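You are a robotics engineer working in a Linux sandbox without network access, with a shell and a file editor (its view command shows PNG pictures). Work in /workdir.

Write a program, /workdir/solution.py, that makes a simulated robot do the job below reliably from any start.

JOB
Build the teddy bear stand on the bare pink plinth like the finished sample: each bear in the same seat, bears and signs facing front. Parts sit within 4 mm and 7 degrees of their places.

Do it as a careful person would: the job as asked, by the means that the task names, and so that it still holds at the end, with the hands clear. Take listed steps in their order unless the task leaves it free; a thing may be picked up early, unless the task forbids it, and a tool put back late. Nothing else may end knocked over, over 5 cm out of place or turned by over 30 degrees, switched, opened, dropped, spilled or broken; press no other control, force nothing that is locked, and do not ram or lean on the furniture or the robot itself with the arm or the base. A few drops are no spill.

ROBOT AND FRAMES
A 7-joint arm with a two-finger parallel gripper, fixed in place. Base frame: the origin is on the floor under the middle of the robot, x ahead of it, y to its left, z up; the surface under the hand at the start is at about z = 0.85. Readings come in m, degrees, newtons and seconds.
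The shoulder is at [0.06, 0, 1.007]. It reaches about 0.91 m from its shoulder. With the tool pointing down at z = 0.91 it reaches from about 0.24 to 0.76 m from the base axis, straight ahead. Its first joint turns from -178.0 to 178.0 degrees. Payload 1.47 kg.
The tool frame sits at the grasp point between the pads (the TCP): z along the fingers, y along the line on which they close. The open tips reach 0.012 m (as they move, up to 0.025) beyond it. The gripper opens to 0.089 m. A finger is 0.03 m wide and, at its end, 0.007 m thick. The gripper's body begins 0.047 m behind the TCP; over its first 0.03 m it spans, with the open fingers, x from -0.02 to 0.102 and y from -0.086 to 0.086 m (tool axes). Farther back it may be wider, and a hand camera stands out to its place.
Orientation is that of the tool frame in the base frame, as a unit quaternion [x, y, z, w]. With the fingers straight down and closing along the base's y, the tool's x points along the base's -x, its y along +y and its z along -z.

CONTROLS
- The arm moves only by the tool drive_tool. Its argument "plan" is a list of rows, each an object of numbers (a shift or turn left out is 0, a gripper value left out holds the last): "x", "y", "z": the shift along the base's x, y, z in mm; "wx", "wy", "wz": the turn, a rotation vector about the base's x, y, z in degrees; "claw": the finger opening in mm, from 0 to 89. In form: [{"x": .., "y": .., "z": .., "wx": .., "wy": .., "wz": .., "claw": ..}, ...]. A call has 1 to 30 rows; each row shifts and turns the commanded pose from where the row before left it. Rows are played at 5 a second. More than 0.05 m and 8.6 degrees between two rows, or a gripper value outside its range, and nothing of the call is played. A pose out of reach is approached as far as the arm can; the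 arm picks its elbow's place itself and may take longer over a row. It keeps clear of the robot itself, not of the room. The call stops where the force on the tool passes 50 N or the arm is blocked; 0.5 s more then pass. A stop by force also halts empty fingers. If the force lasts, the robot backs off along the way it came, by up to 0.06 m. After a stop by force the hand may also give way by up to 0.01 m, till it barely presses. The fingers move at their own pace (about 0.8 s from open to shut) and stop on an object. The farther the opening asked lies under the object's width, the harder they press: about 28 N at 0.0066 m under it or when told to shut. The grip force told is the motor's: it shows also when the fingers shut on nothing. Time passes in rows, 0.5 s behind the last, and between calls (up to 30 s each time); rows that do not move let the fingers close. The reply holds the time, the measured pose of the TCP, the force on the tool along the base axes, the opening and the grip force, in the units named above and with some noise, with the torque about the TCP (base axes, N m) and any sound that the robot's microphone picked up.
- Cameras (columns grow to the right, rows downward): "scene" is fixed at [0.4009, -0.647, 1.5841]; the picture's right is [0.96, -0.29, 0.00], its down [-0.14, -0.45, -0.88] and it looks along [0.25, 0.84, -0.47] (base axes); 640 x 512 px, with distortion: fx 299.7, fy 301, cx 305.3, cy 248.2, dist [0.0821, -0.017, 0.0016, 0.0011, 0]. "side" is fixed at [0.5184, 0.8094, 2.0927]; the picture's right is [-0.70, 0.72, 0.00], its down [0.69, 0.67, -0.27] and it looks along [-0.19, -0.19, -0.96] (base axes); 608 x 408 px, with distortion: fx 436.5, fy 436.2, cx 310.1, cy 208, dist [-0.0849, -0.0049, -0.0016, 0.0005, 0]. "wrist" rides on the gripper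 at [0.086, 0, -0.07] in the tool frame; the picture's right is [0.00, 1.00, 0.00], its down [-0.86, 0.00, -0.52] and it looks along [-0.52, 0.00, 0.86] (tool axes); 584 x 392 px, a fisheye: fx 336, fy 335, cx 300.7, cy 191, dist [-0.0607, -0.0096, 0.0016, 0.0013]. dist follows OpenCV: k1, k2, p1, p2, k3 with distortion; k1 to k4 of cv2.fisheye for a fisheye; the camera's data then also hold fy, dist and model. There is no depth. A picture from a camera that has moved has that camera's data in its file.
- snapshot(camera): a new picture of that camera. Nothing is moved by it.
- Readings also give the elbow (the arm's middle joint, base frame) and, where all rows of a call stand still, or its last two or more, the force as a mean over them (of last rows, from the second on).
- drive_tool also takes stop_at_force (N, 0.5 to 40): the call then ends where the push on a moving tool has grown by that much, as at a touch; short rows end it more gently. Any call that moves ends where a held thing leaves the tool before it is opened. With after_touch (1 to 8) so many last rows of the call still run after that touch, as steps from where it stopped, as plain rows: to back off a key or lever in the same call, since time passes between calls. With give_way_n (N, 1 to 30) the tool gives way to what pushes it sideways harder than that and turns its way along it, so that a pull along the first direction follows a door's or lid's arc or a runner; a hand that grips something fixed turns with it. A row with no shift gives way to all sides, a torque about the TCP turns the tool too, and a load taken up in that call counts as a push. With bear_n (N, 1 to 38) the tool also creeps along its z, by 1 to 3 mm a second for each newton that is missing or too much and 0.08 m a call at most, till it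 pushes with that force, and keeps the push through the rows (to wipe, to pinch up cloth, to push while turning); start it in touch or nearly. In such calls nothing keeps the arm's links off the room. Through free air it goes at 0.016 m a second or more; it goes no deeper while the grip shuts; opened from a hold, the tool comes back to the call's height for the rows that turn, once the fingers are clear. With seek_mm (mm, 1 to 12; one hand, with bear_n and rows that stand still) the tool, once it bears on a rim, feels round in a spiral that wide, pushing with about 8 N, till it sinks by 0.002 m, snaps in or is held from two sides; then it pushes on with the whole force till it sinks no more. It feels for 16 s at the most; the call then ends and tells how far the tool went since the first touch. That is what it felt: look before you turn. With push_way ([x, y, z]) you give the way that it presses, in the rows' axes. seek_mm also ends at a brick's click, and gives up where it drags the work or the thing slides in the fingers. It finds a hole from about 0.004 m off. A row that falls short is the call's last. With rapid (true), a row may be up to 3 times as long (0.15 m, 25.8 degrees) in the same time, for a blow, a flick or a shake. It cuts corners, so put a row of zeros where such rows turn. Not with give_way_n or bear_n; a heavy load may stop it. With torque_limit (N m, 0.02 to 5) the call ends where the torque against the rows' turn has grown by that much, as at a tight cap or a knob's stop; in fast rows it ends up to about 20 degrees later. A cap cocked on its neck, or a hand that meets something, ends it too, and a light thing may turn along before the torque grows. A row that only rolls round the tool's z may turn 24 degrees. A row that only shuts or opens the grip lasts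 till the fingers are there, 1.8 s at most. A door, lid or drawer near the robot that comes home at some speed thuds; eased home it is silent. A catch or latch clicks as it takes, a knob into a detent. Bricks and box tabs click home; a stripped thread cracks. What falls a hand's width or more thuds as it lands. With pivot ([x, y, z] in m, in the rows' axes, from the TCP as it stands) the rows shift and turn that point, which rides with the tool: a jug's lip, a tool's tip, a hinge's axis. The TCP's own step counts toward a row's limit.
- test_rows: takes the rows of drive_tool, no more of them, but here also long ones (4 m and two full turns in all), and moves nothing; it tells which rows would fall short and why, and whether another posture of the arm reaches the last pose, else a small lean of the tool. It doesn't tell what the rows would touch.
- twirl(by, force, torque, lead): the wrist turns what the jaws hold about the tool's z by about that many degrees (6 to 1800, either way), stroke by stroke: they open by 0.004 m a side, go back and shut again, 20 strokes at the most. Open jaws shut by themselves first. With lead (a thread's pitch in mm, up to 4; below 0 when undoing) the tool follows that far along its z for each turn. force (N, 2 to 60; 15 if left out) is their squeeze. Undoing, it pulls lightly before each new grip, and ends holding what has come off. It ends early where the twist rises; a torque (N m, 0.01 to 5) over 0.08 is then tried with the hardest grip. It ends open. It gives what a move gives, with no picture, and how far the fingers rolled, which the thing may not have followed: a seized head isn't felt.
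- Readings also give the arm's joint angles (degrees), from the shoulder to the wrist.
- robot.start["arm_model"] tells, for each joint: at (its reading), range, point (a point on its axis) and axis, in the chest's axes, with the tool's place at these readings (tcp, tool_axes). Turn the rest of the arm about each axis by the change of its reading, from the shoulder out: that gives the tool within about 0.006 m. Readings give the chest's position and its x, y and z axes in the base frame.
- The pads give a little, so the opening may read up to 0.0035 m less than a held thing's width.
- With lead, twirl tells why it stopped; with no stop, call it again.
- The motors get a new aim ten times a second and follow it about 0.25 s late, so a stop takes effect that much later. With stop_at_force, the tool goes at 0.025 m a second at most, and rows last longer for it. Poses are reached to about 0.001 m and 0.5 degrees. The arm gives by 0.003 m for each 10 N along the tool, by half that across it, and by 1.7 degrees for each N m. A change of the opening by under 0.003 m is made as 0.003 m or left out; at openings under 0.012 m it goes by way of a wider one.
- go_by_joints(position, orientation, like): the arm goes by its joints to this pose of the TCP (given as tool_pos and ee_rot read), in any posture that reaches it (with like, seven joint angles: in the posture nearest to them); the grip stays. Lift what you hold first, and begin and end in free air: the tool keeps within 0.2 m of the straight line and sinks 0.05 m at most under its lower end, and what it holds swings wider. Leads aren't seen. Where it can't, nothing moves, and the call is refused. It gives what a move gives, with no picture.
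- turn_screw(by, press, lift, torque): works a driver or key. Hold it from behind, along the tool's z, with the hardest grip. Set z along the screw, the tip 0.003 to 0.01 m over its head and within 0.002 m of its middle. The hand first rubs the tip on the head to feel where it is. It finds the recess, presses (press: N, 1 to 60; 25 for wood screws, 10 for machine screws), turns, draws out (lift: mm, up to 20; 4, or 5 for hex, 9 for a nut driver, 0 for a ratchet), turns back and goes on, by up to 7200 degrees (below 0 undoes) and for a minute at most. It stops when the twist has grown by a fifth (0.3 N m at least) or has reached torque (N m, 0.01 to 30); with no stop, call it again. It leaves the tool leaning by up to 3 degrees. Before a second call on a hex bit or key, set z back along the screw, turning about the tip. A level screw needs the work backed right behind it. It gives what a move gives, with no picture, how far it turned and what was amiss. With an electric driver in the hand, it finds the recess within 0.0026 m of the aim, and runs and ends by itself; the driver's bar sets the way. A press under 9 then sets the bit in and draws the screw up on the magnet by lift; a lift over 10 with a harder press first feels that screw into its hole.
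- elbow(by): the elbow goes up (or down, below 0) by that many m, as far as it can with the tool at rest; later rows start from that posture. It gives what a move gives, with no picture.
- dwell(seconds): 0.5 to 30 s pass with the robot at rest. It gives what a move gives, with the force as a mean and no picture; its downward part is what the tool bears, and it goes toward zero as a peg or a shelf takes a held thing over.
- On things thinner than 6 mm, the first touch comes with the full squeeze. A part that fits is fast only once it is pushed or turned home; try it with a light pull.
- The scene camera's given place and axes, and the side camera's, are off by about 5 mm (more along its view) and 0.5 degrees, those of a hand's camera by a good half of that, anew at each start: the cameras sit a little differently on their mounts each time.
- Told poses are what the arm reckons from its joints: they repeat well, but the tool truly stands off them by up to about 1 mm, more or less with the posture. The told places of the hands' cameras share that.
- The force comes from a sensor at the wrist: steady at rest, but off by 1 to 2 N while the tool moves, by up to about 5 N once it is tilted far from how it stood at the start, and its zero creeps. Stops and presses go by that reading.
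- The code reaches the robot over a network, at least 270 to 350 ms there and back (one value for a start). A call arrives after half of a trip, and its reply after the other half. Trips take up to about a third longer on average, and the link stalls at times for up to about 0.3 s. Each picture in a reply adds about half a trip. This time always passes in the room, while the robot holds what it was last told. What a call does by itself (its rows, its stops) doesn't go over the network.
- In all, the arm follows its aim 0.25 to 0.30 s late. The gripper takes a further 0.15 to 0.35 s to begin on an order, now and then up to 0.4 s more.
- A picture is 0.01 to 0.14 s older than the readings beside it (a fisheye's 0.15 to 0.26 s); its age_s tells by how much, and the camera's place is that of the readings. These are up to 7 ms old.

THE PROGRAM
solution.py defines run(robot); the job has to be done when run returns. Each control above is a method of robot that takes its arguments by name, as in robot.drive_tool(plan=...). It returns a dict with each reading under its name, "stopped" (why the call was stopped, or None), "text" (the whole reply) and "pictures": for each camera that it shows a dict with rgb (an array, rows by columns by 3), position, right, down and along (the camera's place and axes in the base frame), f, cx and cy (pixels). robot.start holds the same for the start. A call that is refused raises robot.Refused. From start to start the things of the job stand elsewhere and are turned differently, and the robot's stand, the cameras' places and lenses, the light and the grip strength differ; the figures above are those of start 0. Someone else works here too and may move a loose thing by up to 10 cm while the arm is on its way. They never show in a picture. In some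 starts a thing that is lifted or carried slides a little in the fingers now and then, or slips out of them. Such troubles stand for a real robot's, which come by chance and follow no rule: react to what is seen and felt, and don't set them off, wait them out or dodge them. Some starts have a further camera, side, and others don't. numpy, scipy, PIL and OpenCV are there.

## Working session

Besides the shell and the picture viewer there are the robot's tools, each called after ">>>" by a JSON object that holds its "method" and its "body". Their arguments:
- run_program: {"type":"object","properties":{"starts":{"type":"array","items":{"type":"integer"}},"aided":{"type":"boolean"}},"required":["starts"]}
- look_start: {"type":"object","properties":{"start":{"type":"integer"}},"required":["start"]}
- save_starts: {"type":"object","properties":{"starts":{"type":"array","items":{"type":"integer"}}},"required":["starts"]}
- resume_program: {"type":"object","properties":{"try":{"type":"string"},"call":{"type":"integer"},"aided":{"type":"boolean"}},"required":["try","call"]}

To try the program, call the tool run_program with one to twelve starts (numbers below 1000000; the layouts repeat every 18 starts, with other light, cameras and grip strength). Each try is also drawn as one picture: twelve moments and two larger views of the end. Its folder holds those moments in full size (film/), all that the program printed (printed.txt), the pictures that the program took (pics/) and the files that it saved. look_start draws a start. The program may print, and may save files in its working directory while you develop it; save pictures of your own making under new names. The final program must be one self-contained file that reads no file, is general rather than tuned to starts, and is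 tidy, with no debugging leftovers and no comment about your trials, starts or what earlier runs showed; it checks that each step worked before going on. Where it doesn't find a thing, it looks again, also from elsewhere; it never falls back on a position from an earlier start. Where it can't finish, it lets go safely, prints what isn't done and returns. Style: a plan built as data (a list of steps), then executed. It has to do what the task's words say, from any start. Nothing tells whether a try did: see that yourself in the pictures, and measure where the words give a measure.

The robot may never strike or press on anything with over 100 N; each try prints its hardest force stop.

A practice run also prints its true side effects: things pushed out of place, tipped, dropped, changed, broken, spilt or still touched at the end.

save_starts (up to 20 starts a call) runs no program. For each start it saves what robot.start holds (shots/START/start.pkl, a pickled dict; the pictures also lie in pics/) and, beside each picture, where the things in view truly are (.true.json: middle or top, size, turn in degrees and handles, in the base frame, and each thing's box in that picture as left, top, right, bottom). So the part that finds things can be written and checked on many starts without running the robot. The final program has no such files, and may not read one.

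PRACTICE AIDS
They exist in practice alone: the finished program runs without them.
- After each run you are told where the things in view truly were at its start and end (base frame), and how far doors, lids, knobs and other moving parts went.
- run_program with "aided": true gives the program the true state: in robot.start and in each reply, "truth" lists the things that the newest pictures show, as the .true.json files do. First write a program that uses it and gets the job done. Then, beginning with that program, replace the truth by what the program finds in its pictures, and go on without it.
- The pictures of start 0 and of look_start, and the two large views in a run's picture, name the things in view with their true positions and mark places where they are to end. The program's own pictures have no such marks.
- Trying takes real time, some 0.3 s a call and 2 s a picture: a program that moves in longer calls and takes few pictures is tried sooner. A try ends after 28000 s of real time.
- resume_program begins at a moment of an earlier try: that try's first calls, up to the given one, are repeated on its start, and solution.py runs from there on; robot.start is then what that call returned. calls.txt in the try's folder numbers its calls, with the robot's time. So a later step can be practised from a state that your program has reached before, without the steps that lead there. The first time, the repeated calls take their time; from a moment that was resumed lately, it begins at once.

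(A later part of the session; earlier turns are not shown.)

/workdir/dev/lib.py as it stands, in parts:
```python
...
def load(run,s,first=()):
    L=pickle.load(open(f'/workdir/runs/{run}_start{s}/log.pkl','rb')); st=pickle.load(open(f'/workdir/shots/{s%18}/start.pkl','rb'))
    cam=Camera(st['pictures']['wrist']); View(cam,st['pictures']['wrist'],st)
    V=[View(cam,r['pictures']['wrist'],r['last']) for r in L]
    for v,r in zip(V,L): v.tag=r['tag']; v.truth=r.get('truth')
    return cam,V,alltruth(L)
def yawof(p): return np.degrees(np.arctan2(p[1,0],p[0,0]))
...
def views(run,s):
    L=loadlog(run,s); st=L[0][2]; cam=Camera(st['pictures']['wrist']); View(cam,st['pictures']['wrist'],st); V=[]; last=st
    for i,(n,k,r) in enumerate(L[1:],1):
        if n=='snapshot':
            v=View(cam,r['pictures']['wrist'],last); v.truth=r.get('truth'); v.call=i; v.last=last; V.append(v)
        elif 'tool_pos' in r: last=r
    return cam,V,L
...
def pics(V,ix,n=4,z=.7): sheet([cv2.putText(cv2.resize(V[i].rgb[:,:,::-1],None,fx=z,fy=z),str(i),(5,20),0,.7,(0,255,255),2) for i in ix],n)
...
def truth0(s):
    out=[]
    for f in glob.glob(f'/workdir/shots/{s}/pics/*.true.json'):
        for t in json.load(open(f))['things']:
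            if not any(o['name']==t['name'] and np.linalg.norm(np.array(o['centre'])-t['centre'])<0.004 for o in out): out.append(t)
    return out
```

```bash
cd /workdir && cat src/e_motion.py; cat dev/lib.py dev/ed.py dev/ev.sh dev/f.sh dev/score.py
```

```text
# ---------------------------------------------------------------- reach and room

class Trouble(Exception):
    """A move or a check did not go as it should."""


class Arm:
    """The arm's kinematics, with the elbow up."""
    MAST = np.array([-0.13, 0.17])  # the post on the robot's own stand

    def __init__(self, start):
        model, chest = start['arm_model'], frame(np.array(start['chest axes']).T, start['chest position'])
        self.zero, self.range = np.array(model['at']) * DEG, np.array(model['range']) * DEG
        self.points, self.axes = apply(chest, np.array(model['point'])), unit(model['axis'] @ chest[:3, :3].T)
        self.tool = chest @ frame(Rotation.from_matrix(np.array(model['tool_axes']).T).as_matrix(), model['tcp'])
        self.shoulder = self.points[0] * [1, 1, 0]

    def polar(self, pose):
        """The pose's bearing, radius and height, and how far its camera is turned from straight outwards."""
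        x, y, z = pose[:3, 3] - self.shoulder
        bearing, side = np.arctan2(y, x), np.arctan2(pose[0, 1], -pose[1, 1])
        return np.array([bearing, np.hypot(x, y), z, (side - bearing + np.pi) % (2 * np.pi) - np.pi])

    def point(self, bearing, radius, height):
        return self.shoulder + [radius * np.cos(bearing), radius * np.sin(bearing), height]

    def forward(self, joints):
        moved, points, axes = np.eye(4), [], []
        for point, axis, angle in zip(self.points, self.axes, joints - self.zero):
            points.append(apply(moved, point))
            axes.append(moved[:3, :3] @ axis)
            turn = rot(axis * angle)
            moved = moved @ frame(turn, point - turn @ point)
        tool = moved @ self.tool
        return tool, np.array(points), np.array(axes)

    def joints(self, pose):
        """Joint angles that reach the pose with room to spare, or None."""
        bearing, _, _, roll = self.polar(pose)
        joints = np.array([bearing, 0.3, 0, 1.5, 0, 1.3, -roll])
        for _ in range(25):
            tool, points, axes = self.forward(joints)
            miss = np.r_[pose[:3, 3] - tool[:3, 3], 0.3 * rotvec(pose[:3, :3] @ tool[:3, :3].T)]
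            if np.linalg.norm(miss) < 0.5 * MM:
                spare = np.minimum(joints - self.range[:, 0], self.range[:, 1] - joints) / DEG
                from_mast = np.linalg.norm(np.linspace(points[3], points[5], 8)[:, :2] - self.MAST, axis=1).min()
                return joints if spare.min() > 18 and joints[3] < 143 * DEG and from_mast > 0.12 else None
            jacobian = np.vstack([np.cross(axes, tool[:3, 3] - points).T, 0.3 * axes.T])
            jacobian[:, 2] = 0
            change = jacobian.T @ np.linalg.solve(jacobian @ jacobian.T + 1e-4 * np.eye(6), miss)
            joints += change * min(1, 0.5 / np.abs(change).max())
        return None

    def reaches(self, *poses):
        return all(self.joints(pose) is not None for pose in poses)

    def raised(self, pose, height, pull=0):
        """The pose at this height or its own, drawn in by the pull and as far as its reach needs; or None."""
        bearing, radius, own, _ = self.polar(pose)
        for inwards in np.arange(pull, 0.3, 0.015):
            high = frame(pose[:3, :3], self.point(bearing, radius - inwards, max(own, height)))
            if self.reaches(high):
                return high
        return None

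    def sweep(self, start, end):
        """Poses on an arc round the shoulder that turn the hand within the range of its last joint."""
        a, b = self.polar(start), self.polar(end)
        turn = (b - a) @ [1, 0, 0, 1]
        distance, angle = gap(start, end)
        if angle < 20:
            turn = 0
        tilt = rotvec(start[:3, :3].T @ rot(-turn * UP) @ end[:3, :3])
        count = int(max(distance / 0.025, (abs(turn) + np.linalg.norm(tilt)) / DEG / 7)) + 1
        return [frame(rot(turn * t * UP) @ start[:3, :3] @ rot(tilt * t), self.point(*(a + (b - a) * t)[:3]))
                for t in np.linspace(0, 1, count + 1)[1:]]


APPROACH = 0.06  # the straight way in to a part


def backed(pose, by):
    return shifted(pose, -by * pose[:3, 2])


def lowest(body, pose):
    return apply(pose, body.corners())[..., 2].min()


@dataclass(eq=False)
class Move:
    thing: Thing
    grip: Grip
    place: np.ndarray


class Room:
    """Finds grips and routes that keep the hand, and what it holds, clear of the scene."""
    LEVEL = -np.cos(66 * DEG)  # how far the fingers may lean, as the upward part of their direction

    def __init__(self, arm, scene, but=None):
        self.arm, self.points, self.bare = arm, np.asfortranarray(scene.obstacles(but)), scene.bare
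        lost = len(scene.others(but)) < len(scene.things) - (but is not None)
        self.headroom = 0.15 if lost else 0.09  # over the table, for loose things that are not where they were seen

    def clearance(self, body, poses):
        """The least distance, up to 0.03 m, between the scene and this body or the wrist at these poses."""
        corners = body.corners().reshape(-1, 3)
        least, low, high = 0.03, corners.min(0) - 0.03, corners.max(0) + 0.03
        for pose in poses:
            local = (pose[:3, :3].T @ (self.points - pose[:3, 3]).T).T
            local = local[((local > low) & (local < high)).all(1)]
            back = unit((self.arm.shoulder - pose[:3, 3]) * [1, 1, 0])
            wrist = pose[:3, 3] - 0.25 * pose[:3, 2] + 0.076 * unit(back - pose[:3, 2] * (back @ pose[:3, 2]))
            tall = self.points[self.points[:, 2] > wrist[2] - 0.09]
            along = np.clip((tall - wrist) @ back, 0, 0.15)
            least = min(least, body.distance(local).min(initial=1), lowest(PALM, pose) - TABLE - 4 * MM,
                        np.linalg.norm(tall - wrist - along[:, None] * back, axis=1).min(initial=1) - 0.055)
        return least

    def way_out(self, pose, body):
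        """The pose itself or, if something hangs over the body there, the one beside it from which it can best rise."""
        def room(aside):
            beside = shifted(pose, aside)
            way = [shifted(pose, aside / 2)] + [shifted(beside, height * UP) for height in np.arange(0, 0.13, 0.02)]
            return self.clearance(body, way) - 0.04 * np.linalg.norm(aside) if self.arm.reaches(beside) else -1
        if room(0 * UP) > min(3 * MM, self.clearance(body, [pose]) - MM):
            return pose
        return shifted(pose, max((by * euler(z=angle)[0] for by in (0, 0.02, 0.05) for angle in range(0, 360, 30)), key=room))

    def route(self, here, there, body):
        """Up, across and down, as low as leaves room to spare."""
        best, best_cost = None, np.inf
        start, end = self.way_out(here, body), self.way_out(there, body)
        tight = min(0.01, self.clearance(body, [here, start, end, there]) - MM)
        floor = TABLE + (self.headroom if np.linalg.norm((there - here)[:2, 3]) > 0.02 else 0)
        floor += max(pose[2, 3] - lowest(body, pose) for pose in (start, end))
        level = max(floor, min(start[2, 3], end[2, 3]))
        for cost, rise, pull in sorted((rise + 1.5 * pull, rise, pull)
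                                       for rise in np.arange(0, 0.3, 0.015) for pull in (0, 0.05, 0.1)):
            if cost >= best_cost:
                break
            first, last = (self.arm.raised(pose, level + rise, pull) for pose in (start, end))
            if first is None or last is None:
                continue
            up, across, down = self.arm.sweep(start, first), self.arm.sweep(first, last), self.arm.sweep(last, end)
            room, legs = self.clearance(body, [first] + across), self.clearance(body, up + down)
            cost += 15 * max(0, 0.018 - room) + 30 * max(0, tight - legs) + (min(room, legs) < min(tight, 2 * MM))
            if cost < best_cost and self.arm.reaches(*across[::2]):
                best, best_cost = up + across + down, cost
        print('    route', round(best_cost, 3), best and round(max(p[2, 3] for p in best), 3), round(tight, 4), start is here, end is there)  #D
        if best_cost >= 1:
            raise Trouble('there is no clear way')
        return [start, *best, there]

    def spread(self, grip, poses):
        """The opening that leaves most room round the part and the fingers at these poses, and that room."""
        options = []
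        for side in (8 * MM, 4.5 * MM):
            opening = min(grip.width + 2 * side, 0.088)
            room = self.clearance(PALM + fingers(opening), poses)
            options.append((min(room, 1.5 * side), opening))
            if room > 1.5 * side:
                break
        return max(options)[::-1]

    def room_for(self, grip, poses):
        """The room round the fingers at these poses; none if they are too low, too far turned or out of reach."""
        usable = (poses[0][2, 2] < self.LEVEL and abs(self.arm.polar(poses[0])[3]) < 150 * DEG
                  and lowest(fingers(grip.width), poses[0]) > TABLE + 0.5 * MM)
        return self.spread(grip, poses)[1] if usable and self.arm.reaches(poses[0], poses[-1]) else 0

    def room_to_take(self, kind, grip, pose):
        take = pose @ grip.pose
        return self.room_for(grip, [take, backed(take, 0.025), shifted(take, kind.lift), backed(take, APPROACH)])

    def room_to_put(self, kind, grip, pose):
        return self.room_for(grip, [pose @ grip.pose, shifted(pose @ grip.pose, kind.lift)])

    def choose(self, thing, ways, places, goals, least, tried):
        """The best move, with this much room, to one of the places; or None. Tool poses like those tried come later.

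        If there are goals, one grip has to lead on from the place to one of them.
        """
        options, kind = [], thing.kind
        for grip, (i, place) in itertools.product(ways, enumerate(places)):
            take, put = thing.pose @ grip.pose, place @ grip.pose
            if max(take[2, 2], put[2, 2]) < self.LEVEL:
                rolls = np.array([self.arm.polar(take)[3], self.arm.polar(put)[3]]) / np.pi
                leans = (np.arcsin([take[2, 0], put[2, 0]]) / DEG - 8) / 45
                cost = grip.cost + 0.5 * (leans @ leans + rolls @ rolls) + 0.3 * np.ptp(rolls)
                cost += sum(1.5 * np.exp(-np.square(np.divide(gap(take, old), (0.03, 25))).sum()) for old in tried)
                options.append((cost + 2 * gap(thing.pose, place)[0], grip, i))
        onward = kind.grips_at(places[0]) if options else []
        at_take = functools.cache(lambda grip: self.room_to_take(kind, grip, thing.pose))
        serves = functools.cache(lambda grip: any(self.room_to_put(kind, grip, goal) > least + MM for goal in goals))
        leads_on = functools.cache(lambda i: not goals or any(
            serves(grip) and self.room_to_take(kind, grip, places[i]) > least + MM for grip in onward))
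        best, best_cost = None, np.inf
        for cost, grip, i in sorted(options, key=lambda option: option[0]):
            if cost >= best_cost:
                break
            if at_take(grip) > least:
                rooms = np.array([at_take(grip), self.room_to_put(kind, grip, places[i])])
                cost += (((0.012 - rooms) / 0.009) ** 2).sum() * 2
                if rooms.min() > least and cost < best_cost and leads_on(i):
                    best, best_cost = Move(thing, grip, places[i]), cost
                    best.room = rooms.min()  #D
                    note = rooms  #D
        if best:  #D
            print('    grip', thing.name, round(best_cost, 2), note.round(4), 'lean', [round(np.arcsin((p @ best.grip.pose)[2, 0]) / DEG) for p in (thing.pose, best.place)], 'w', round(best.grip.width, 4), 'roll', [round(self.arm.polar(p @ best.grip.pose)[3] / DEG) for p in (thing.pose, best.place)], best.place[:3, 3].round(3), upright(best.place))  #D
        return best

    def free_places(self, kind, lie):
        """Poses in which a part can be set down, lying as given, on the freest spots of the table."""
        bulk, near = kind.bulk.at(lie), cKDTree(self.points[:, :2])
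        spots = self.bare[np.abs(np.linalg.norm((self.bare - self.arm.shoulder)[:, :2], axis=1) - 0.55) < 0.14]
        table, places = cKDTree(self.bare[:, :2]), []
        inland = table.query_ball_point(spots[:, :2], 0.05, return_length=True) / 75
        free = np.minimum(near.query(spots[:, :2])[0], 0.1) * np.minimum(inland, 1)
        for _ in range(8):
            if not free.size or free.max() < 0.015:
                break
            middle = spots[free.argmax()]
            free[np.linalg.norm(spots - middle, axis=1) < 0.07] = 0
            for turn in turns(frame(origin=middle), range(0, 360, 30)):
                under = apply(turn, bulk.skin(0.01))[:, :2]
                if near.query(under)[0].min() > 0.015 and table.query(under)[0].max() < 0.05:
                    places.append(turn @ lie)
        return places


import pickle,glob,time,sys
exec(''.join(open(f).read() for f in sorted(glob.glob('/workdir/src/[a-y]_*.py'))))
np.set_printoptions(precision=3,suppress=True,linewidth=170)
def alltruth(L):
    out=[]
    for r in L:
        for t in r.get('truth') or []:
            if not any(o['name']==t['name'] and np.linalg.norm(np.array(o['centre'])-t['centre'])<0.004 for o in out): out.append(t)
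    return out
def TP(t): return frame(euler(z=t['yaw']),(t['centre'][0],t['centre'][1],t['foot_top_z'][0]))
def toolof(r): return frame(Rotation.from_quat(r['ee_rot']).as_matrix(),r['tool_pos'])
def load(run,s,first=()):
    L=pickle.load(open(f'/workdir/runs/{run}_start{s}/log.pkl','rb')); st=pickle.load(open(f'/workdir/shots/{s%18}/start.pkl','rb'))
    cam=Camera(st['pictures']['wrist']); View(cam,st['pictures']['wrist'],st)
    V=[View(cam,r['pictures']['wrist'],r['last']) for r in L]
    for v,r in zip(V,L): v.tag=r['tag']; v.truth=r.get('truth')
    return cam,V,alltruth(L)
def yawof(p): return np.degrees(np.arctan2(p[1,0],p[0,0]))
def err(p,t,sym=360): 
    q=TP(t); return np.r_[(p[:3,3]-q[:3,3])*1000,(yawof(p)-yawof(q)+sym/2)%sym-sym/2].round(1)
def draw(v,shs,box=None,z=2,mask=False):
    im=v.rgb[:,:,::-1].copy(); x0,y0,x1,y1=box or (0,0,584,392)
    if mask: im[cv2.morphologyEx(v.open.astype(np.uint8),cv2.MORPH_GRADIENT,np.ones((2,2)))>0]=(255,255,0)
    im=cv2.resize(im[y0:y1,x0:x1],None,fx=z,fy=z,interpolation=cv2.INTER_CUBIC)
    for sh in shs:
        for p in (v.contour(sh)[1]-[x0,y0]+0.5)*z-0.5: cv2.circle(im,(int(p[0]*16),int(p[1]*16)),14,(0,255,0),-1,cv2.LINE_AA,4)
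    return im
def crop(v,sh,r=60,z=3):
    c=v.project(sh.centre.mean(0)).astype(int); c=np.clip(c,r,[584-r,392-r]); return draw(v,[sh],(c[0]-r,c[1]-r,c[0]+r,c[1]+r),z)
def sheet(ims,n,f='/tmp/m.png'):
    ims=list(ims)
    while len(ims)%n: ims.append(ims[0]*0)
    cv2.imwrite(f,np.vstack([np.hstack(ims[i:i+n]) for i in range(0,len(ims),n)]))
def loadlog(run,s):
    L=pickle.load(open(glob.glob(f'/workdir/runs/{int(run):03d}_start{s}/log.pkl')[0],'rb'))
    for n,k,r in L:
        for p in (r.get('pictures') or {}).values():
            if p['rgb'].ndim<3: p['rgb']=cv2.imdecode(p['rgb'],1)
    return L
def views(run,s):
    L=loadlog(run,s); st=L[0][2]; cam=Camera(st['pictures']['wrist']); View(cam,st['pictures']['wrist'],st); V=[]; last=st
    for i,(n,k,r) in enumerate(L[1:],1):
        if n=='snapshot':
            v=View(cam,r['pictures']['wrist'],last); v.truth=r.get('truth'); v.call=i; v.last=last; V.append(v)
        elif 'tool_pos' in r: last=r
    return cam,V,L
def calib(cam,V,s):
    T=json.load(open(f'/workdir/shots/{s%18}/pics/000_side.true.json'))['things']; t=[t for t in T if 'plinth' in t['name']][0]
    return fit(PLINTH.shape,TP(t),V[1:4],reaches=(10,6,4,3,2,2),mount=True)
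import json
def pics(V,ix,n=4,z=.7): sheet([cv2.putText(cv2.resize(V[i].rgb[:,:,::-1],None,fx=z,fy=z),str(i),(5,20),0,.7,(0,255,255),2) for i in ix],n)
def scene_of(run,s,i):
    x=pickle.load(open(f'/workdir/runs/{int(run):03d}_start{s}/states.pkl','rb'))[i]; L=pickle.load(open(f'/workdir/runs/{int(run):03d}_start{s}/log.pkl','rb'))
    sc=Scene()
    for t in sc.things: t.pose,t.last=x['poses'][t.name]
    sc.clutter,sc.bare=x['clutter'],x['bare']; return sc,Arm(L[0][2]),x
def topmap(sc,f='/tmp/m.png',extra=(),k=700):
    im=np.full((int(1.25*k),int(1.35*k),3),255,np.uint8); P=lambda p:(int((p[0]+.35)*k),int((1.0-p[1])*k))
    for p in sc.bare: cv2.circle(im,P(p),1,(200,255,200),-1)
    for p in sc.clutter[np.argsort(sc.clutter[:,2])]: cv2.circle(im,P(p),3,tuple(int(c) for c in cv2.applyColorMap(np.uint8([[min(255,(p[2]-TABLE)*900)]]),cv2.COLORMAP_JET)[0,0]),-1)
    for t in sc.others():
        for p in apply(t.pose,t.kind.skin): cv2.circle(im,P(p),1,(0,0,0),-1)
        cv2.putText(im,t.name,P(t.middle),0,.4,(0,0,255))
    for p in extra: cv2.circle(im,P(p),2,(255,0,255),-1)
    cv2.circle(im,P((.06,0)),5,(0,0,0),-1); cv2.imwrite(f,im); return im
LAY={s:(25 if s in (0,3,5,7,12) else 26) for s in range(17)}
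def truth0(s):
    out=[]
    for f in glob.glob(f'/workdir/shots/{s}/pics/*.true.json'):
        for t in json.load(open(f))['things']:
            if not any(o['name']==t['name'] and np.linalg.norm(np.array(o['centre'])-t['centre'])<0.004 for o in out): out.append(t)
    return out
def sub(f,a,b):
    s=open(f).read(); assert s.count(a)==1,(f,a,s.count(a)); open(f,'w').write(s.replace(a,b))
def cut(f,a,b,new):
    s=open(f).read(); i=s.index(a); j=s.index(b,i) if b else len(s); open(f,'w').write(s[:i]+new+s[j:])
G,M,V,S,E,F,Y=['/workdir/src/'+n+'.py' for n in 'a_geometry b_models c_vision d_scene e_motion f_builder y_debug'.split()]
#!/bin/bash
# ev.sh run start : the events only
f=$(ls /workdir/runs/$(printf %03d $1)_start$2/debug.txt)
awk '/^\s*\[pic/{n=$2; next} /^    grip [a-z]/{g=$0; sub(/.*\] lean/,"lean",g); next} /^[a-z]+ [a-z]+ [0-9.]+$/{print n"|"$0, g; next} /^[a-z ]+: |INJECT|found|SLID|heard|Not in|Stopped/{print n"|"$0}' $f | sed -e 's/  *\]/]/g;s/\[  */[/g;s/TRUE off/T/;s/  */ /g;s/; the commanded.*//' | cut -c1-130
f(){ sh /workdir/dev/d.sh $1 $2 | grep -v "^[0-9|]*[a-z]* [a-z]* \[" | awk -F"|" -v a=$3 -v b=$4 '$1~/^[0-9]+$/{n=$1} n>=a&&n<=b' | sed "s/ yaw/ y/;s/ tilt/ t/;s/  */ /g" | cut -c1-125; }; f "$@"
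import pickle,glob,sys,re,numpy as np
PL={'short post':[(-85,3.5,45),(85,3.5,45)],'long step':[(0,3.5,77)],'tall post':[(0,65.5,72.5)],'square step':[(0,65.5,132)],'sale sign':[(100,71.5,95)],'heart sign':[(-100,71.5,88.5)],
 'pocket bear':[(0,-60,63),(-80,-60,63),(80,-60,63),(-38,3.5,120),(38,3.5,120),(0,65.5,175)]}
SY={'short post':90,'tall post':90,'square step':90,'long step':180}
for d in sorted(glob.glob(f'/workdir/runs/{int(sys.argv[1]):03d}_start*'),key=lambda d:int(d.split('start')[1])):
    L=pickle.load(open(d+'/log.pkl','rb')); S=[r['truth'] for n,k,r in L if n=='snapshot' and r.get('truth')][-3:]
    txt=open(d+'/debug.txt').read(); out=[]
    if S:
        T=[t for s in S[::-1] for t in s]; P=[t for t in T if 'plinth' in t['name']]
        if P:
            P=P[0]; a=np.radians(P['yaw']); R=np.array([[np.cos(a),-np.sin(a),0],[np.sin(a),np.cos(a),0],[0,0,1]]); worst=[0,0]
            for n,ps in PL.items():
                for p in ps:
                    g=R@p+np.r_[P['centre'][:2],.85]*1000; ts=[t for t in T if t['name']==n]
                    if not ts: out.append(n+' unseen'); continue
                    t=min(ts,key=lambda t:np.linalg.norm(np.array(t['centre'])*1000-g)); e=np.linalg.norm(np.array(t['centre'])*1000-g); sy=SY.get(n,360)
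                    y=max(abs((t['yaw']-P['yaw']+sy/2)%sy-sy/2),t['tilt']); worst=np.maximum(worst,[e,y])
                    if e>2.5 or y>3: out.append(f'{n}{p[:2]} {e:.1f}mm {y:.0f}deg')
            out.insert(0,f'worst {worst[0]:.1f}mm {worst[1]:.0f}deg')
    ev=[l.strip()[:110] for l in txt.split('\n') if re.search(r'^[a-z ]+: |SLID|heard|found|refused|again|Error|Not in|stopped: (?!stopped in row \d+: the force on the tool cha)',l)]
    hops=len(re.findall('seated',txt)); pl=[float(x) for x in re.findall(r'    plinth (0\.\d+|0|1\.0) \[',txt)]
    print(d.split('/')[-1],'|',' '.join(out),'| seated',hops,'plinth min',min(pl,default=None),'clock',L[-2][2].get('clock') or L[-1][2].get('clock'))
    for e in ev[:int(sys.argv[2]) if len(sys.argv)>2 else 12]: print('     ',e)
```

```bash
cd /workdir && bash dev/f.sh 30 34 138 168; cat dev/d.sh
```

```text
138|check tall post 0.72 0.86 moved 0.1 mm 0.1 deg T [-0.6 -0.5 0.7] y 0.1 t 0
139|check tall post 0.47 0.78 moved 0.6 mm 0.4 deg T [-0.8 -1. 0.7] y 0.5 t 0
grip 0.0198 0.02 27.8 [-0.4, 0.0, 0.4]
140|held 0.38 0.87 | 0.41 0.90 [0.6 0.3 -0.] [-0.1 0.4 0.] T [0.4 -1.2 -0.] y -0.3 t 0
141|held 0.38 0.86 | 0.41 0.86 [0.5 0.3 0.] [-0.2 0.5 0.1] T [0.4 -1.2 -0.1] y -0.4 t 0
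142|held 0.51 0.90 | 0.52 0.93 [2. 0.9 -0.2] [-0.3 1.6 -0.1] T [1.8 -0.2 1.2] y -0.2 t 0
143|held 0.53 0.79 | 0.54 0.80 [3.1 1.4 -0.5] [-0.3 2.9 -0.1] T [4.1 0.2 1.9] y -0.3 t 1
144|held 0.56 0.78 | 0.56 0.78 [4. 1.7 -0.9] [-0.2 4. -0.1] T [5. 0.9 2.3] y -0.2 t 3
145|held 0.53 0.71 | 0.53 0.78 [5.2 2. -1.2] [-0.3 4.9 -0.1] T [6.3 2. 2.8] y -0.2 t 3
seated 20.2 [-0.5, -0.4, 0.9]
146|held 0.56 0.75 | 0.55 0.85 [5.6 2.3 -1.6] [-0.6 5.9 -0.3] T [8.1 2.1 3.4] y -0.2 t 5
147|held 0.51 0.65 | 0.57 0.85 SLID [0.8 1.1 2.5] [-1.6 9.2 -1.7] T [6.1 2.4 -2.8] y 1.3 t 6
148|held 0.57 0.54 | 0.58 0.79 SLID [-1.2 0.5 4.8] [-3.1 12. -2.9] T [7.5 1.4 -5.1] y 2.0 t 9
149|held 0.56 0.66 | 0.58 0.73 [1.9 1.3 4.8] [-3.5 12.2 -3.2] T [9.6 2.6 -5.5] y 2.2 t 12
150|held 0.52 0.60 | 0.53 0.69 [5.5 2.3 4.9] [-3.8 12.6 -3.3] T [13.5 4.6 -4.4] y 2.2 t 12
seated 13.9 [-0.3, -0.5, 1.4]
151|held 0.49 0.52 | 0.50 0.60 [8.9 3.4 4.9] [-3.8 13.1 -3.1] T [17.2 6.4 -4.1] y 2.0 t 13
152|held 0.44 0.36 | 0.51 0.56 [8.6 3.5 4.9] [-4. 13.1 -3.1] T [17. 5.7 -4.6] y 2.0 t 13
seated 14.2 [0.0, -0.3, 1.0]
153|held 0.47 0.54 | 0.50 0.65 [11.3 4.3 4.9] [-4.3 13. -3.1] T [19.8 7. -4.3] y 1.8 t 13
154|held 0.42 0.55 | 0.45 0.57 [13.4 4.7 4.8] [-4.1 13.7 -3.] T [21.5 8.2 -3.1] y 1.8 t 13
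155|held 0.40 0.52 | 0.43 0.60 [15.2 5.4 4.7] [-4.3 14. -2.9] T [23.7 8.4 -3.6] y 1.6 t 14
156|held 0.39 0.48 | 0.38 0.58 [15.7 5.6 4.6] [-4.2 14.2 -2.9] T [23.9 8.5 -3.1] y 1.6 t 14
157|held 0.36 0.45 | 0.44 0.44 [17.4 5.9 4.7] [-4.1 14.4 -2.8] T [25.4 9.5 -3.4] y 1.6 t 14
seated 15.9 [3.0, 2.2, -0.3]
158|held 0.36 0.41 | 0.38 0.56 SLID [17.2 5.7 4.5] [-4.3 16.5 -3.1] T [26.3 9.7 -2.4] y 1.8 t 13
159|held 0.35 0.31 | 0.40 0.38 [17.3 5.7 4.5] [-4.3 16.5 -3.1] T [25.9 10.5 -4.3] y 1.9 t 15
seated 14.2 [2.2, 1.5, 0.5]
160|held 0.35 0.32 | 0.35 0.47 SLID [15.2 5.8 12.4] [-4.5 19.4 -3.1] T [26.3 10.4 -12.8] y 1.7 t 16
161|held 0.33 0.49 | 0.36 0.44 [16.1 5.9 12.1] [-4.6 19.9 -3.1] T [26.6 10.7 -12.5] y 1.8 t 17
162|held 0.32 0.41 | 0.33 0.47 [17.2 6. 12.] [-4.6 20.1 -3.1] T [28. 12. -12.7] y 1.8 t 17
163|held 0.31 0.41 | 0.37 0.43 [19.9 6. 12.] [-4.6 20.5 -3.2] T [29.2 13.7 -12.9] y 1.9 t 17
164|held 0.29 0.37 | 0.34 0.44 [21.6 6.4 11.9] [-4.7 20.7 -3.1] T [30.3 13.4 -12.6] y 1.9 t 15
seated 6.1 [1.3, 0.6, 0.9]
165|check tall post 0.37 0.28 moved 4.9 mm 5.1 deg T [-13. -30.1 36.7] y -2.3 t 90
tall post: the tall post is not seen where it was put
166|167|168|plinth 0.73 [-0.3 0. -0.] 0.03
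check tall post 0.37 0.28 moved 20.8 mm 1.6 deg T [-30.6 -25.4 36.7] y 1.3 t 90
check sale sign 0.26 0.56 moved 0.6 mm 0.3 deg T [0.3 -0.6 -0.2] y -0.1 t 0
check heart sign 0.28 0.49 moved 0.3 mm 1.0 deg T [-0.3 -0.8 0.8] y 0.9 t 0
check red bear 0.27 0.45 moved 0.6 mm 1.8 deg T [0.7 -0.5 -0.8] y 0.2 t 0
check yellow bear 0.27 0.36 moved 0.3 mm 0.8 deg T [0.4 0.3 -0.8] y 0.4 t 0
check purple bear 0.26 0.46 moved 0.3 mm 0.2 deg T [0.5 -0.3 -0.7] y -0.3 t 0
check pink bear 0.3 0.25 moved 24.7 mm 1.2 deg T [15.1 11.6 10.6] y -18.0 t 28
check white bear 0.17 0.21 moved 25.3 mm 69.0 deg T [47.6 13.3 9.6] y 87.3 t 27
check tall post 0.39 0.33 moved 20.5 mm 1.0 deg T [-30.4 -25.7 36.7] y 1.9 t 90
found tall post 0.51 0.85 T [0. -0.7 -1.1] y -10.4 t 90
check yellow bear 0.25 0.33 moved 0.3 mm 0.8 deg T [0.4 0.4 -0.8] y 0.4 t 0
check pink bear 0.3 0.25 moved 24.7 mm 1.2 deg T [15.1 11.6 10.6] y -18.0 t 28
check white bear 0.17 0.21 moved 25.3 mm 69.0 deg T [47.6 13.3 9.6] y 87.3 t 27
no grip tall post 0.006 False 0
grip tall post 2.2 [0.0048 0.012] lean [0, -1] w 0.0199 roll [-5, -50] [0.593 0.273 0.86] False
tall post 1438.7
#!/bin/bash
# d.sh run start : debug from the first step on
f=$(ls /workdir/runs/$(printf %03d $1)_start$2/debug.txt)
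awk '/^[a-z]+ [a-z]+ [0-9.]+$/{p=1} p' $f | sed -e 's/  *\]/]/g;s/\[  */[/g;s/TRUE off/T/;s/^  *//' | awk '/^\[pic/{printf "%s|",$2; next} /stopped: stopped in row [0-9]*: the force on the tool cha/{next} {print}' | cut -c1-150 | grep -v '^File\|^self\.\|^ *[~^]*$' | grep -v '^route 0.[01]\|^plinth 0.[6-9]'
```

```bash
cd /workdir && export OMP_NUM_THREADS=1 OPENBLAS_NUM_THREADS=1 && cat > /tmp/a.py <<'E'
exec(open('/workdir/dev/lib.py').read())
cam,V,L=views(30,34)
pics(V,[140,141,142,143,144,145],3,1.0)
E
python /tmp/a.py
```

```text
(no output)
```

View /tmp/m.png

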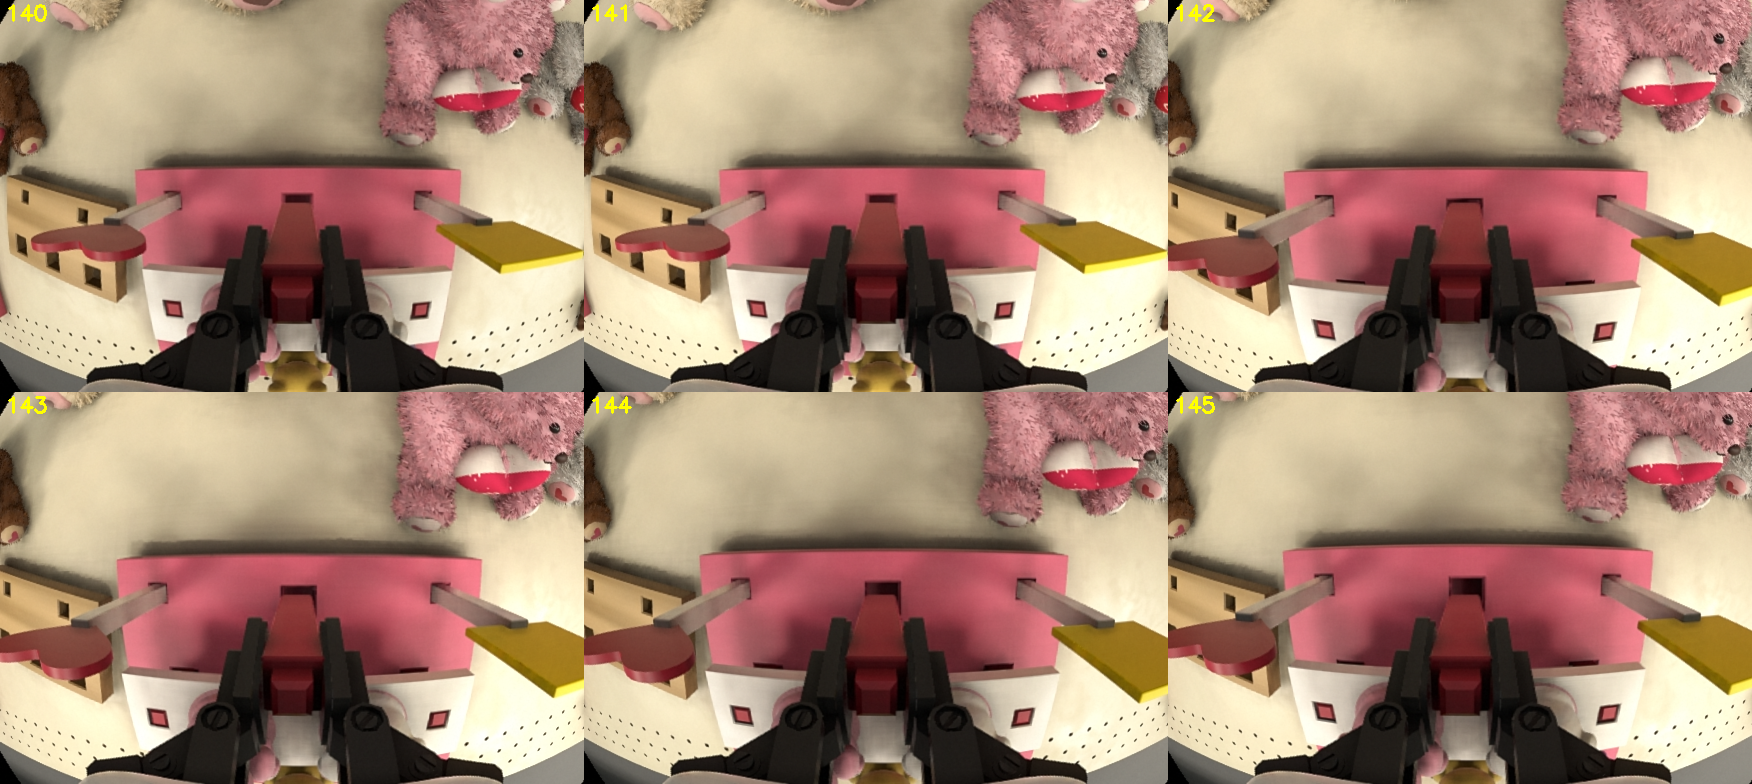

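```bash
cd /workdir && bash dev/ev.sh 30 20; echo; bash dev/ev.sh 30 33
```

```text
22|left post 143.1 lean [8, 8] w 0.02 roll [73, 58] [0.489 0.251 0.858] True
29|sale sign 179.2 lean [8, 8] w 0.004 roll [42, 81] [0.551 0.064 0.858] True
36|heart sign 216.6 lean [0, 0] w 0.004 roll [49, 60] [0.558 0.264 0.858] True
44|yellow bear 252.7 lean [8, 8] w 0.0423 roll [20, -27] [0.423 0.168 0.876] True
47|INJECT drop yellow bear 10 20
47|yellow bear: the held thing left the tool
71| found yellow bear 0.43 0.47 T [0.4 1.2 -1.3] yaw -0.0 tilt 100
82| found white bear 0.43 0.45 T [1.5 1. -0.2] yaw -0.2 tilt 0
82|red bear 582.9 lean [8, 8] w 0.0423 roll [39, -36] [0.425 0.248 0.876] True
89|purple bear 624.2 lean [8, 8] w 0.0372 roll [-99, 75] [0.42 0.088 0.877] True
96|tall post 666.7 lean [8, 8] w 0.02 roll [42, 70] [0.549 0.164 0.859] True
103|right post 707.6 lean [48, 48] w 0.02 roll [17, 78] [0.484 0.081 0.858] True
110|long step 746.8 lean [16, 16] w 0.058 roll [37, 70] [0.487 0.166 0.922] True
117|pink bear 793.2 lean [24, 24] w 0.0423 roll [24, -27] [0.488 0.204 0.933] True
124|white bear 833.1 lean [-7, -8] w 0.0423 roll [31, -18] [0.484 0.129 0.933] True
131|square step 868.7 lean [32, 32] w 0.058 roll [80, -21] [0.547 0.165 0.976] True
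134|INJECT drop square step 10 34
134| [call 422 ['heard: thud']]
134|square step: the held thing left the tool
137| found square step 0.57 0.9 T [0.9 -0.3 0.7] yaw -0.5 tilt 0
137|square step 921.8 lean [11, 8] w 0.058 roll [-20, -21] [0.547 0.165 0.976] True
141| held 0.57 0.47 | 0.63 0.63 SLID [-1.6 0.6 4.2] [-1.2 -4.3 -0.8] T [-0.9 -0.5 2.2] yaw 0.7 tilt 0
143| held 0.67 0.66 | 0.68 0.96 SLID [-2.3 0.7 6.1] [-0.1 0.1 -0.1] T [-0.6 -0.4 -0.6] yaw -0.3 tilt 5
145|brown bear 965.8 lean [8, 8] w 0.0423 roll [45, -20] [0.547 0.164 0.988] True
152|yellow bear 1005.5 lean [48, 38] w 0.0619 roll [86, 58] [0.46 -0.105 0.877] False
158|yellow bear 1050.3 lean [56, -43] w 0.0468 roll [88, 55] [0.45 -0.13 0.85] True
164|final look 1087.2 lean [56, -43] w 0.0468 roll [88, 55] [0.45 -0.13 0.85] True

22|left post 136.8 lean [8, 8] w 0.02 roll [-44, -30] [0.226 0.483 0.858] True
23|left post: the left post is not where it was
26|left post 160.9 lean [8, 8] w 0.02 roll [49, 60] [0.226 0.483 0.858] True
29|left post: stopped in row 11: the held thing left the tool
35| found left post 0.42 0.89 T [0.6 -0.7 0.4] yaw -2.3 tilt 90
35|sale sign 222.8 lean [16, 16] w 0.004 roll [46, 82] [0.398 0.387 0.858] True
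42|heart sign 258.6 lean [0, 0] w 0.004 roll [51, 62] [0.267 0.538 0.858] True
45|INJECT drop heart sign 9 13
45|heart sign: the held thing left the tool
66|right post 448.8 lean [24, 24] w 0.02 roll [6, -102] [0.336 0.354 0.858] True
97| found heart sign 0.21 0.56 T [0.8 -0.9 1.7] yaw 0.1 tilt 0
97|heart sign 643.5 lean [0, 0] w 0.004 roll [66, 66] [0.307 0.429 0.859] True
104|left post 673.7 lean [32, 32] w 0.0205 roll [-29, -97] [0.287 0.629 0.86] False
110|left post 734.2 lean [-32, 60] w 0.0203 roll [-97, -62] [0.39 0.54 0.85] True
113| [call 365 ['heard: thud']]
113|left post: stopped in row 5: the held thing left the tool
116| found left post 0.53 0.9 T [2. -0.4 -1.3] yaw 6.4 tilt 90
116|left post 787.3 lean [0, -6] w 0.0199 roll [-13, 62] [0.409 0.507 0.86] False
122|left post 843.0 lean [8, 9] w 0.0201 roll [61, 61] [0.409 0.507 0.86] False
128|left post 886.1 lean [-24, 64] w 0.0199 roll [63, -60] [0.39 0.54 0.85] True
130|left post: the left post is not as it was
133|left post 922.6 lean [8, 7] w 0.02 roll [-119, -59] [0.429 0.54 0.86] False
138|left post: stopped in row 3: the held thing left the tool
141| found left post 0.52 0.9 T [1. -1.1 1.] yaw 5.0 tilt 90
141|left post 983.7 lean [56, -34] w 0.0209 roll [-65, 86] [0.39 0.54 0.85] True
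147|left post 1034.5 lean [16, 16] w 0.02 roll [-1, 64] [0.262 0.376 0.858] True
154|yellow bear 1076.4 lean [-8, -8] w 0.0423 roll [-11, -17] [0.26 0.27 0.877] True
161|white bear 1115.4 lean [64, 64] w 0.0372 roll [115, 72] [0.67 0.21 0.85] True
162|white bear: the white bear is not where it was
177| found white bear 0.56 0.53 T [214.3 -76.1 -54.6] yaw 67.5 tilt 0
177|long step 1251.2 lean [0, 0] w 0.058 roll [43, 79] [0.311 0.307 0.921] True
185|red bear 1316.9 lean [0, 0] w 0.0423 roll [-125, -29] [0.213 0.335 0.877] True
192|pink bear 1359.1 lean [8, 8] w 0.0423 roll [-87, -20] [0.289 0.338 0.934] True
199|tall post 1407.0 lean [8, 8] w 0.02 roll [44, 77] [0.361 0.344 0.859] True
206|square step 1472.9 lean [24, 24] w 0.058 roll [-54, -13] [0.361 0.343 0.977] True
210| held 0.57 0.52 | 0.61 0.72 SLID [0.5 0.7 6.6] [0.1 -10. -0.9] T [-0.7 -1.5 1.4] yaw 1.4 tilt 5
211|square step: the square step has turned too far in the fingers
212| held 0.70 0.66 | 0.73 0.93 SLID [-0.9 0.4 7.4] [-0.9 -6.2 -0.2] T [-0.4 0.7 0.3] yaw 0.5 tilt 5
```

```bash
cd /workdir && export OMP_NUM_THREADS=1 OPENBLAS_NUM_THREADS=1 && cat > /tmp/a.py <<'E'
exec(open('/workdir/dev/lib.py').read())
X=pickle.load(open('/workdir/runs/030_start33/states.pkl','rb'))
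for i,x in enumerate(X):
    p=x['poses']['white bear']; q=x['poses']['plinth'][0]
    print(i,x['call'],None if p[0] is None else (p[0][:3,3],round(yawof(p[0]))), q[:3,3],round(yawof(q),1))
for t in truth0(15):
    if 'bear' in t['name'] or 'plinth' in t['name']: print(t['name'],t['centre'],t['yaw'])
E
python /tmp/a.py; grep -n "white bear" runs/030_start33/debug.txt | head -30; bash dev/f.sh 30 33 42 70 | head -60
```

```text
0 70 (array([0.386, 0.221, 0.85 ]), -31) [0.279 0.416 0.85 ] -49.1
1 84 (array([0.386, 0.221, 0.85 ]), -31) [0.279 0.416 0.85 ] -49.1
2 117 (array([0.386, 0.221, 0.85 ]), -31) [0.279 0.416 0.85 ] -49.1
3 137 (array([0.386, 0.221, 0.85 ]), -31) [0.278 0.416 0.85 ] -49.2
4 216 (array([0.386, 0.221, 0.85 ]), -31) [0.278 0.416 0.85 ] -49.2
5 246 (array([0.384, 0.222, 0.85 ]), -31) [0.308 0.306 0.851] -54.4
6 330 (array([0.386, 0.221, 0.85 ]), -31) [0.309 0.305 0.85 ] -54.2
7 351 (array([0.386, 0.221, 0.85 ]), -31) [0.309 0.305 0.85 ] -54.2
8 377 (array([0.386, 0.221, 0.85 ]), -31) [0.309 0.305 0.85 ] -54.2
9 397 (array([0.386, 0.221, 0.85 ]), -31) [0.309 0.305 0.85 ] -54.2
10 418 (array([0.386, 0.221, 0.85 ]), -31) [0.309 0.305 0.85 ] -54.2
11 436 (array([0.386, 0.221, 0.85 ]), -31) [0.309 0.305 0.85 ] -54.2
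12 464 (array([0.386, 0.221, 0.85 ]), -31) [0.309 0.305 0.85 ] -54.2
13 485 (array([0.386, 0.221, 0.85 ]), -31) [0.309 0.305 0.85 ] -54.2
14 506 (array([0.386, 0.221, 0.851]), -31) [0.309 0.305 0.851] -54.2
15 527 (array([0.385, 0.222, 0.851]), -31) [0.308 0.305 0.851] -54.3
16 578 (array([ 0.72 , -0.028,  0.854]), 40) [0.309 0.305 0.85 ] -54.3
17 600 (array([ 0.72 , -0.028,  0.854]), 40) [0.308 0.305 0.851] -54.3
18 622 (array([ 0.72 , -0.028,  0.854]), 40) [0.309 0.306 0.852] -54.3
19 643 (array([ 0.72 , -0.028,  0.854]), 40) [0.308 0.305 0.851] -54.2
20 664 (array([ 0.72 , -0.028,  0.854]), 40) [0.308 0.305 0.851] -54.2
bear stand plinth [0.278, 0.417, 0.863] -49.0
pocket bear [0.524, 0.025, 0.887] -27.0
pocket bear [0.533, 0.233, 0.887] -152.0
pocket bear [0.384, 0.22, 0.887] -31.0
pocket bear [0.579, 0.151, 0.887] 160.0
pocket bear [0.452, 0.16, 0.887] -80.0
pocket bear [0.482, 0.327, 0.887] -50.0
71:    white bear [0.286 0.318 0.89 ] 0 0 0
72:    white bear [0.182 0.438 0.89 ] 0 0 0
73:    white bear [0.814 0.118 0.89 ] 0.41 0.29 0
74:    white bear [0.238 0.382 0.89 ] 0 0 0
75:    white bear [-0.038  0.598  0.89 ] 0.31 0.19 0
76:    white bear [0.082 0.49  0.89 ] 0.25 0.15 0
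77:    white bear [0.39  0.214 0.89 ] 0.39 0.44 0
78:    white bear [0.574 0.358 0.89 ] 0.24 0.23 0
79:    white bear [0.614 0.282 0.89 ] 0.29 0.2 0
80:    white bear [0.338 0.05  0.89 ] 0.39 0.01 0
81:    white bear [0.642 0.386 0.89 ] 0.15 0.21 0
82:    white bear [ 0.694 -0.022  0.89 ] 0.12 0.17 0
83:    white bear [0.682 0.318 0.89 ] 0.12 0.22 0
84:    white bear [0.038 0.546 0.89 ] 0.2 0.12 0
85:    white bear [0.01  0.534 0.89 ] 0.19 0.13 0
136:    white bear [0.814 0.122 0.89 ] 0.34 0.27 0
137:    white bear [0.29  0.318 0.89 ] 0 0 0
138:    white bear [0.186 0.438 0.89 ] 0 0 0
139:    white bear [0.238 0.378 0.89 ] 0 0 0
140:    white bear [-0.038  0.602  0.89 ] 0.28 0.15 0
141:    white bear [0.082 0.498 0.89 ] 0.28 0.12 0
142:    white bear [0.378 0.222 0.89 ] 0.47 0.43 0
143:    white bear [0.614 0.282 0.89 ] 0.28 0.24 0
144:    white bear [ 0.346 -0.322  0.89 ] 0.16 0.27 0
145:    white bear [0.574 0.358 0.89 ] 0.19 0.17 0
146:    white bear [0.678 0.318 0.89 ] 0.13 0.21 0
147:    white bear [0.646 0.386 0.89 ] 0.15 0.22 0
148:    white bear [ 0.39  -0.334  0.89 ] 0 0 0
149:    white bear [ 0.698 -0.022  0.89 ] 0 0 0
150:    white bear [0.01  0.538 0.89 ] 0 0 0
42|check sale sign 0.31 0.73 moved 0.2 mm 0.1 deg T [0.6 -0.9 0.3] y -0.1 t 0
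no grip left post 0.006 False 0
no grip right post 0.006 False 0
grip heart sign 0.44 [0.012 0.012] lean [0, 0] w 0.004 roll [51, 62] [0.267 0.538 0.858] True
heart sign 258.6
43|check heart sign 0.33 0.78 moved 0.1 mm 1.4 deg T [0.8 -0.5 0.9] y 0.3 t 0
44|check heart sign 0.39 0.81 moved 0.5 mm 0.0 deg T [0.9 -0.9 0.9] y 0.3 t 0
45|check heart sign 0.53 0.7 moved 0.2 mm 0.1 deg T [0.6 -0.8 0.9] y 0.2 t 0
grip 0.004 0.004 25.9 [0.3, 0.5, -0.5]
INJECT drop heart sign 9 13
heart sign: the held thing left the tool
no grip left post 0.006 False 0
grip right post 2.63 [0.0119 0.0068] lean [24, 24] w 0.02 roll [6, -102] [0.336 0.354 0.858] True
right post 448.8
67|check right post 0.51 0.99 moved 0.4 mm 0.7 deg T [0.5 -1.7 0.2] y 0.6 t 0
68|check right post 0.66 0.76 moved 0.7 mm 0.8 deg T [-0.2 -1.7 0.2] y -0.2 t 0
69|check right post 0.54 0.78 moved 0.2 mm 0.3 deg T [-0.1 -2. 0.3] y 0.1 t 0
grip 0.02 0.02 28.1 [0.2, 0.3, -0.5]
70|held 0.30 0.80 | 0.31 0.89 [-0.2 0. -0.1] [0.2 0.3 0.] T [-0.8 0.6 0.2] y -0.4 t 1
plinth 0.02 [-0.2 0.1 -0.] 0.04Traceback (most recent call last):
  File "/tmp/a.py", line 7, in <module>
    if 'bear' in t['name'] or 'plinth' in t['name']: print(t['name'],t['centre'],t['yaw'])
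                                                                                 ~^^^^^^^
KeyError: 'yaw'
```

```bash
cd /workdir && export OMP_NUM_THREADS=1 OPENBLAS_NUM_THREADS=1 && cat > /tmp/a.py <<'E'
exec(open('/workdir/dev/lib.py').read())
cam,V,L=views(30,33)
last=None
for i,v in enumerate(V[:100]):
    P=[t for t in v.truth or [] if 'plinth' in t['name']]
    B=[(t['centre'],t.get('tilt')) for t in v.truth or [] if t['name']=='pocket bear' and np.hypot(t['centre'][0]-.4,t['centre'][1]-.17)<.12]
    s=str((P and (P[0]['centre'],P[0]['yaw']),B))
    if P and s!=last: print(i,v.call,s)
    if P: last=s
pics(V,[42,46,47,48,49,66,70,71],4,.75)
for i in range(136,150): print(i,L[i][0],L[i][2].get('tool_pos'),L[i][2].get('stopped'),L[i][2].get('ft_force'))
E
python /tmp/a.py | cut -c1-200
```

```text
0 4 (([0.278, 0.417, 0.863], -49.0), [([0.384, 0.22, 0.887], 0), ([0.452, 0.16, 0.887], 0)])
70 230 (([0.308, 0.306, 0.863], -55.0), [([0.403, 0.174, 0.887], 0), ([0.454, 0.158, 0.887], 0)])
75 242 (([0.308, 0.306, 0.863], -54.0), [([0.403, 0.174, 0.887], 0), ([0.454, 0.158, 0.887], 0)])
136 drive_tool [0.3992, 0.3851, 1.0654] None [0.4, 0.4, -0.4]
137 snapshot None None None
138 drive_tool [0.3992, 0.3844, 1.1298] None [-0.1, 0.3, -0.1]
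139 go_by_joints [0.1418, 0.5999, 1.1304] None [0.3, 0.2, -0.4]
140 drive_tool [0.1408, 0.6007, 1.1295] None [0.1, 0.3, -0.1]
141 snapshot None None None
142 drive_tool [0.1424, 0.6151, 1.0665] None [0.4, 0.4, -0.5]
143 snapshot None None None
144 drive_tool [0.1426, 0.6155, 1.0612] None [0.4, 0.1, -0.4]
145 drive_tool [0.1428, 0.6156, 1.0068] None [0.2, 0.1, -0.2]
146 snapshot None None None
147 drive_tool [0.1429, 0.6156, 1.006] None [0.3, 0.6, -0.6]
148 drive_tool [0.1429, 0.6156, 1.006] None [0.3, 0.5, -0.5]
149 drive_tool [0.1431, 0.6153, 1.0391] None [-0.1, 0.3, -0.6]
```

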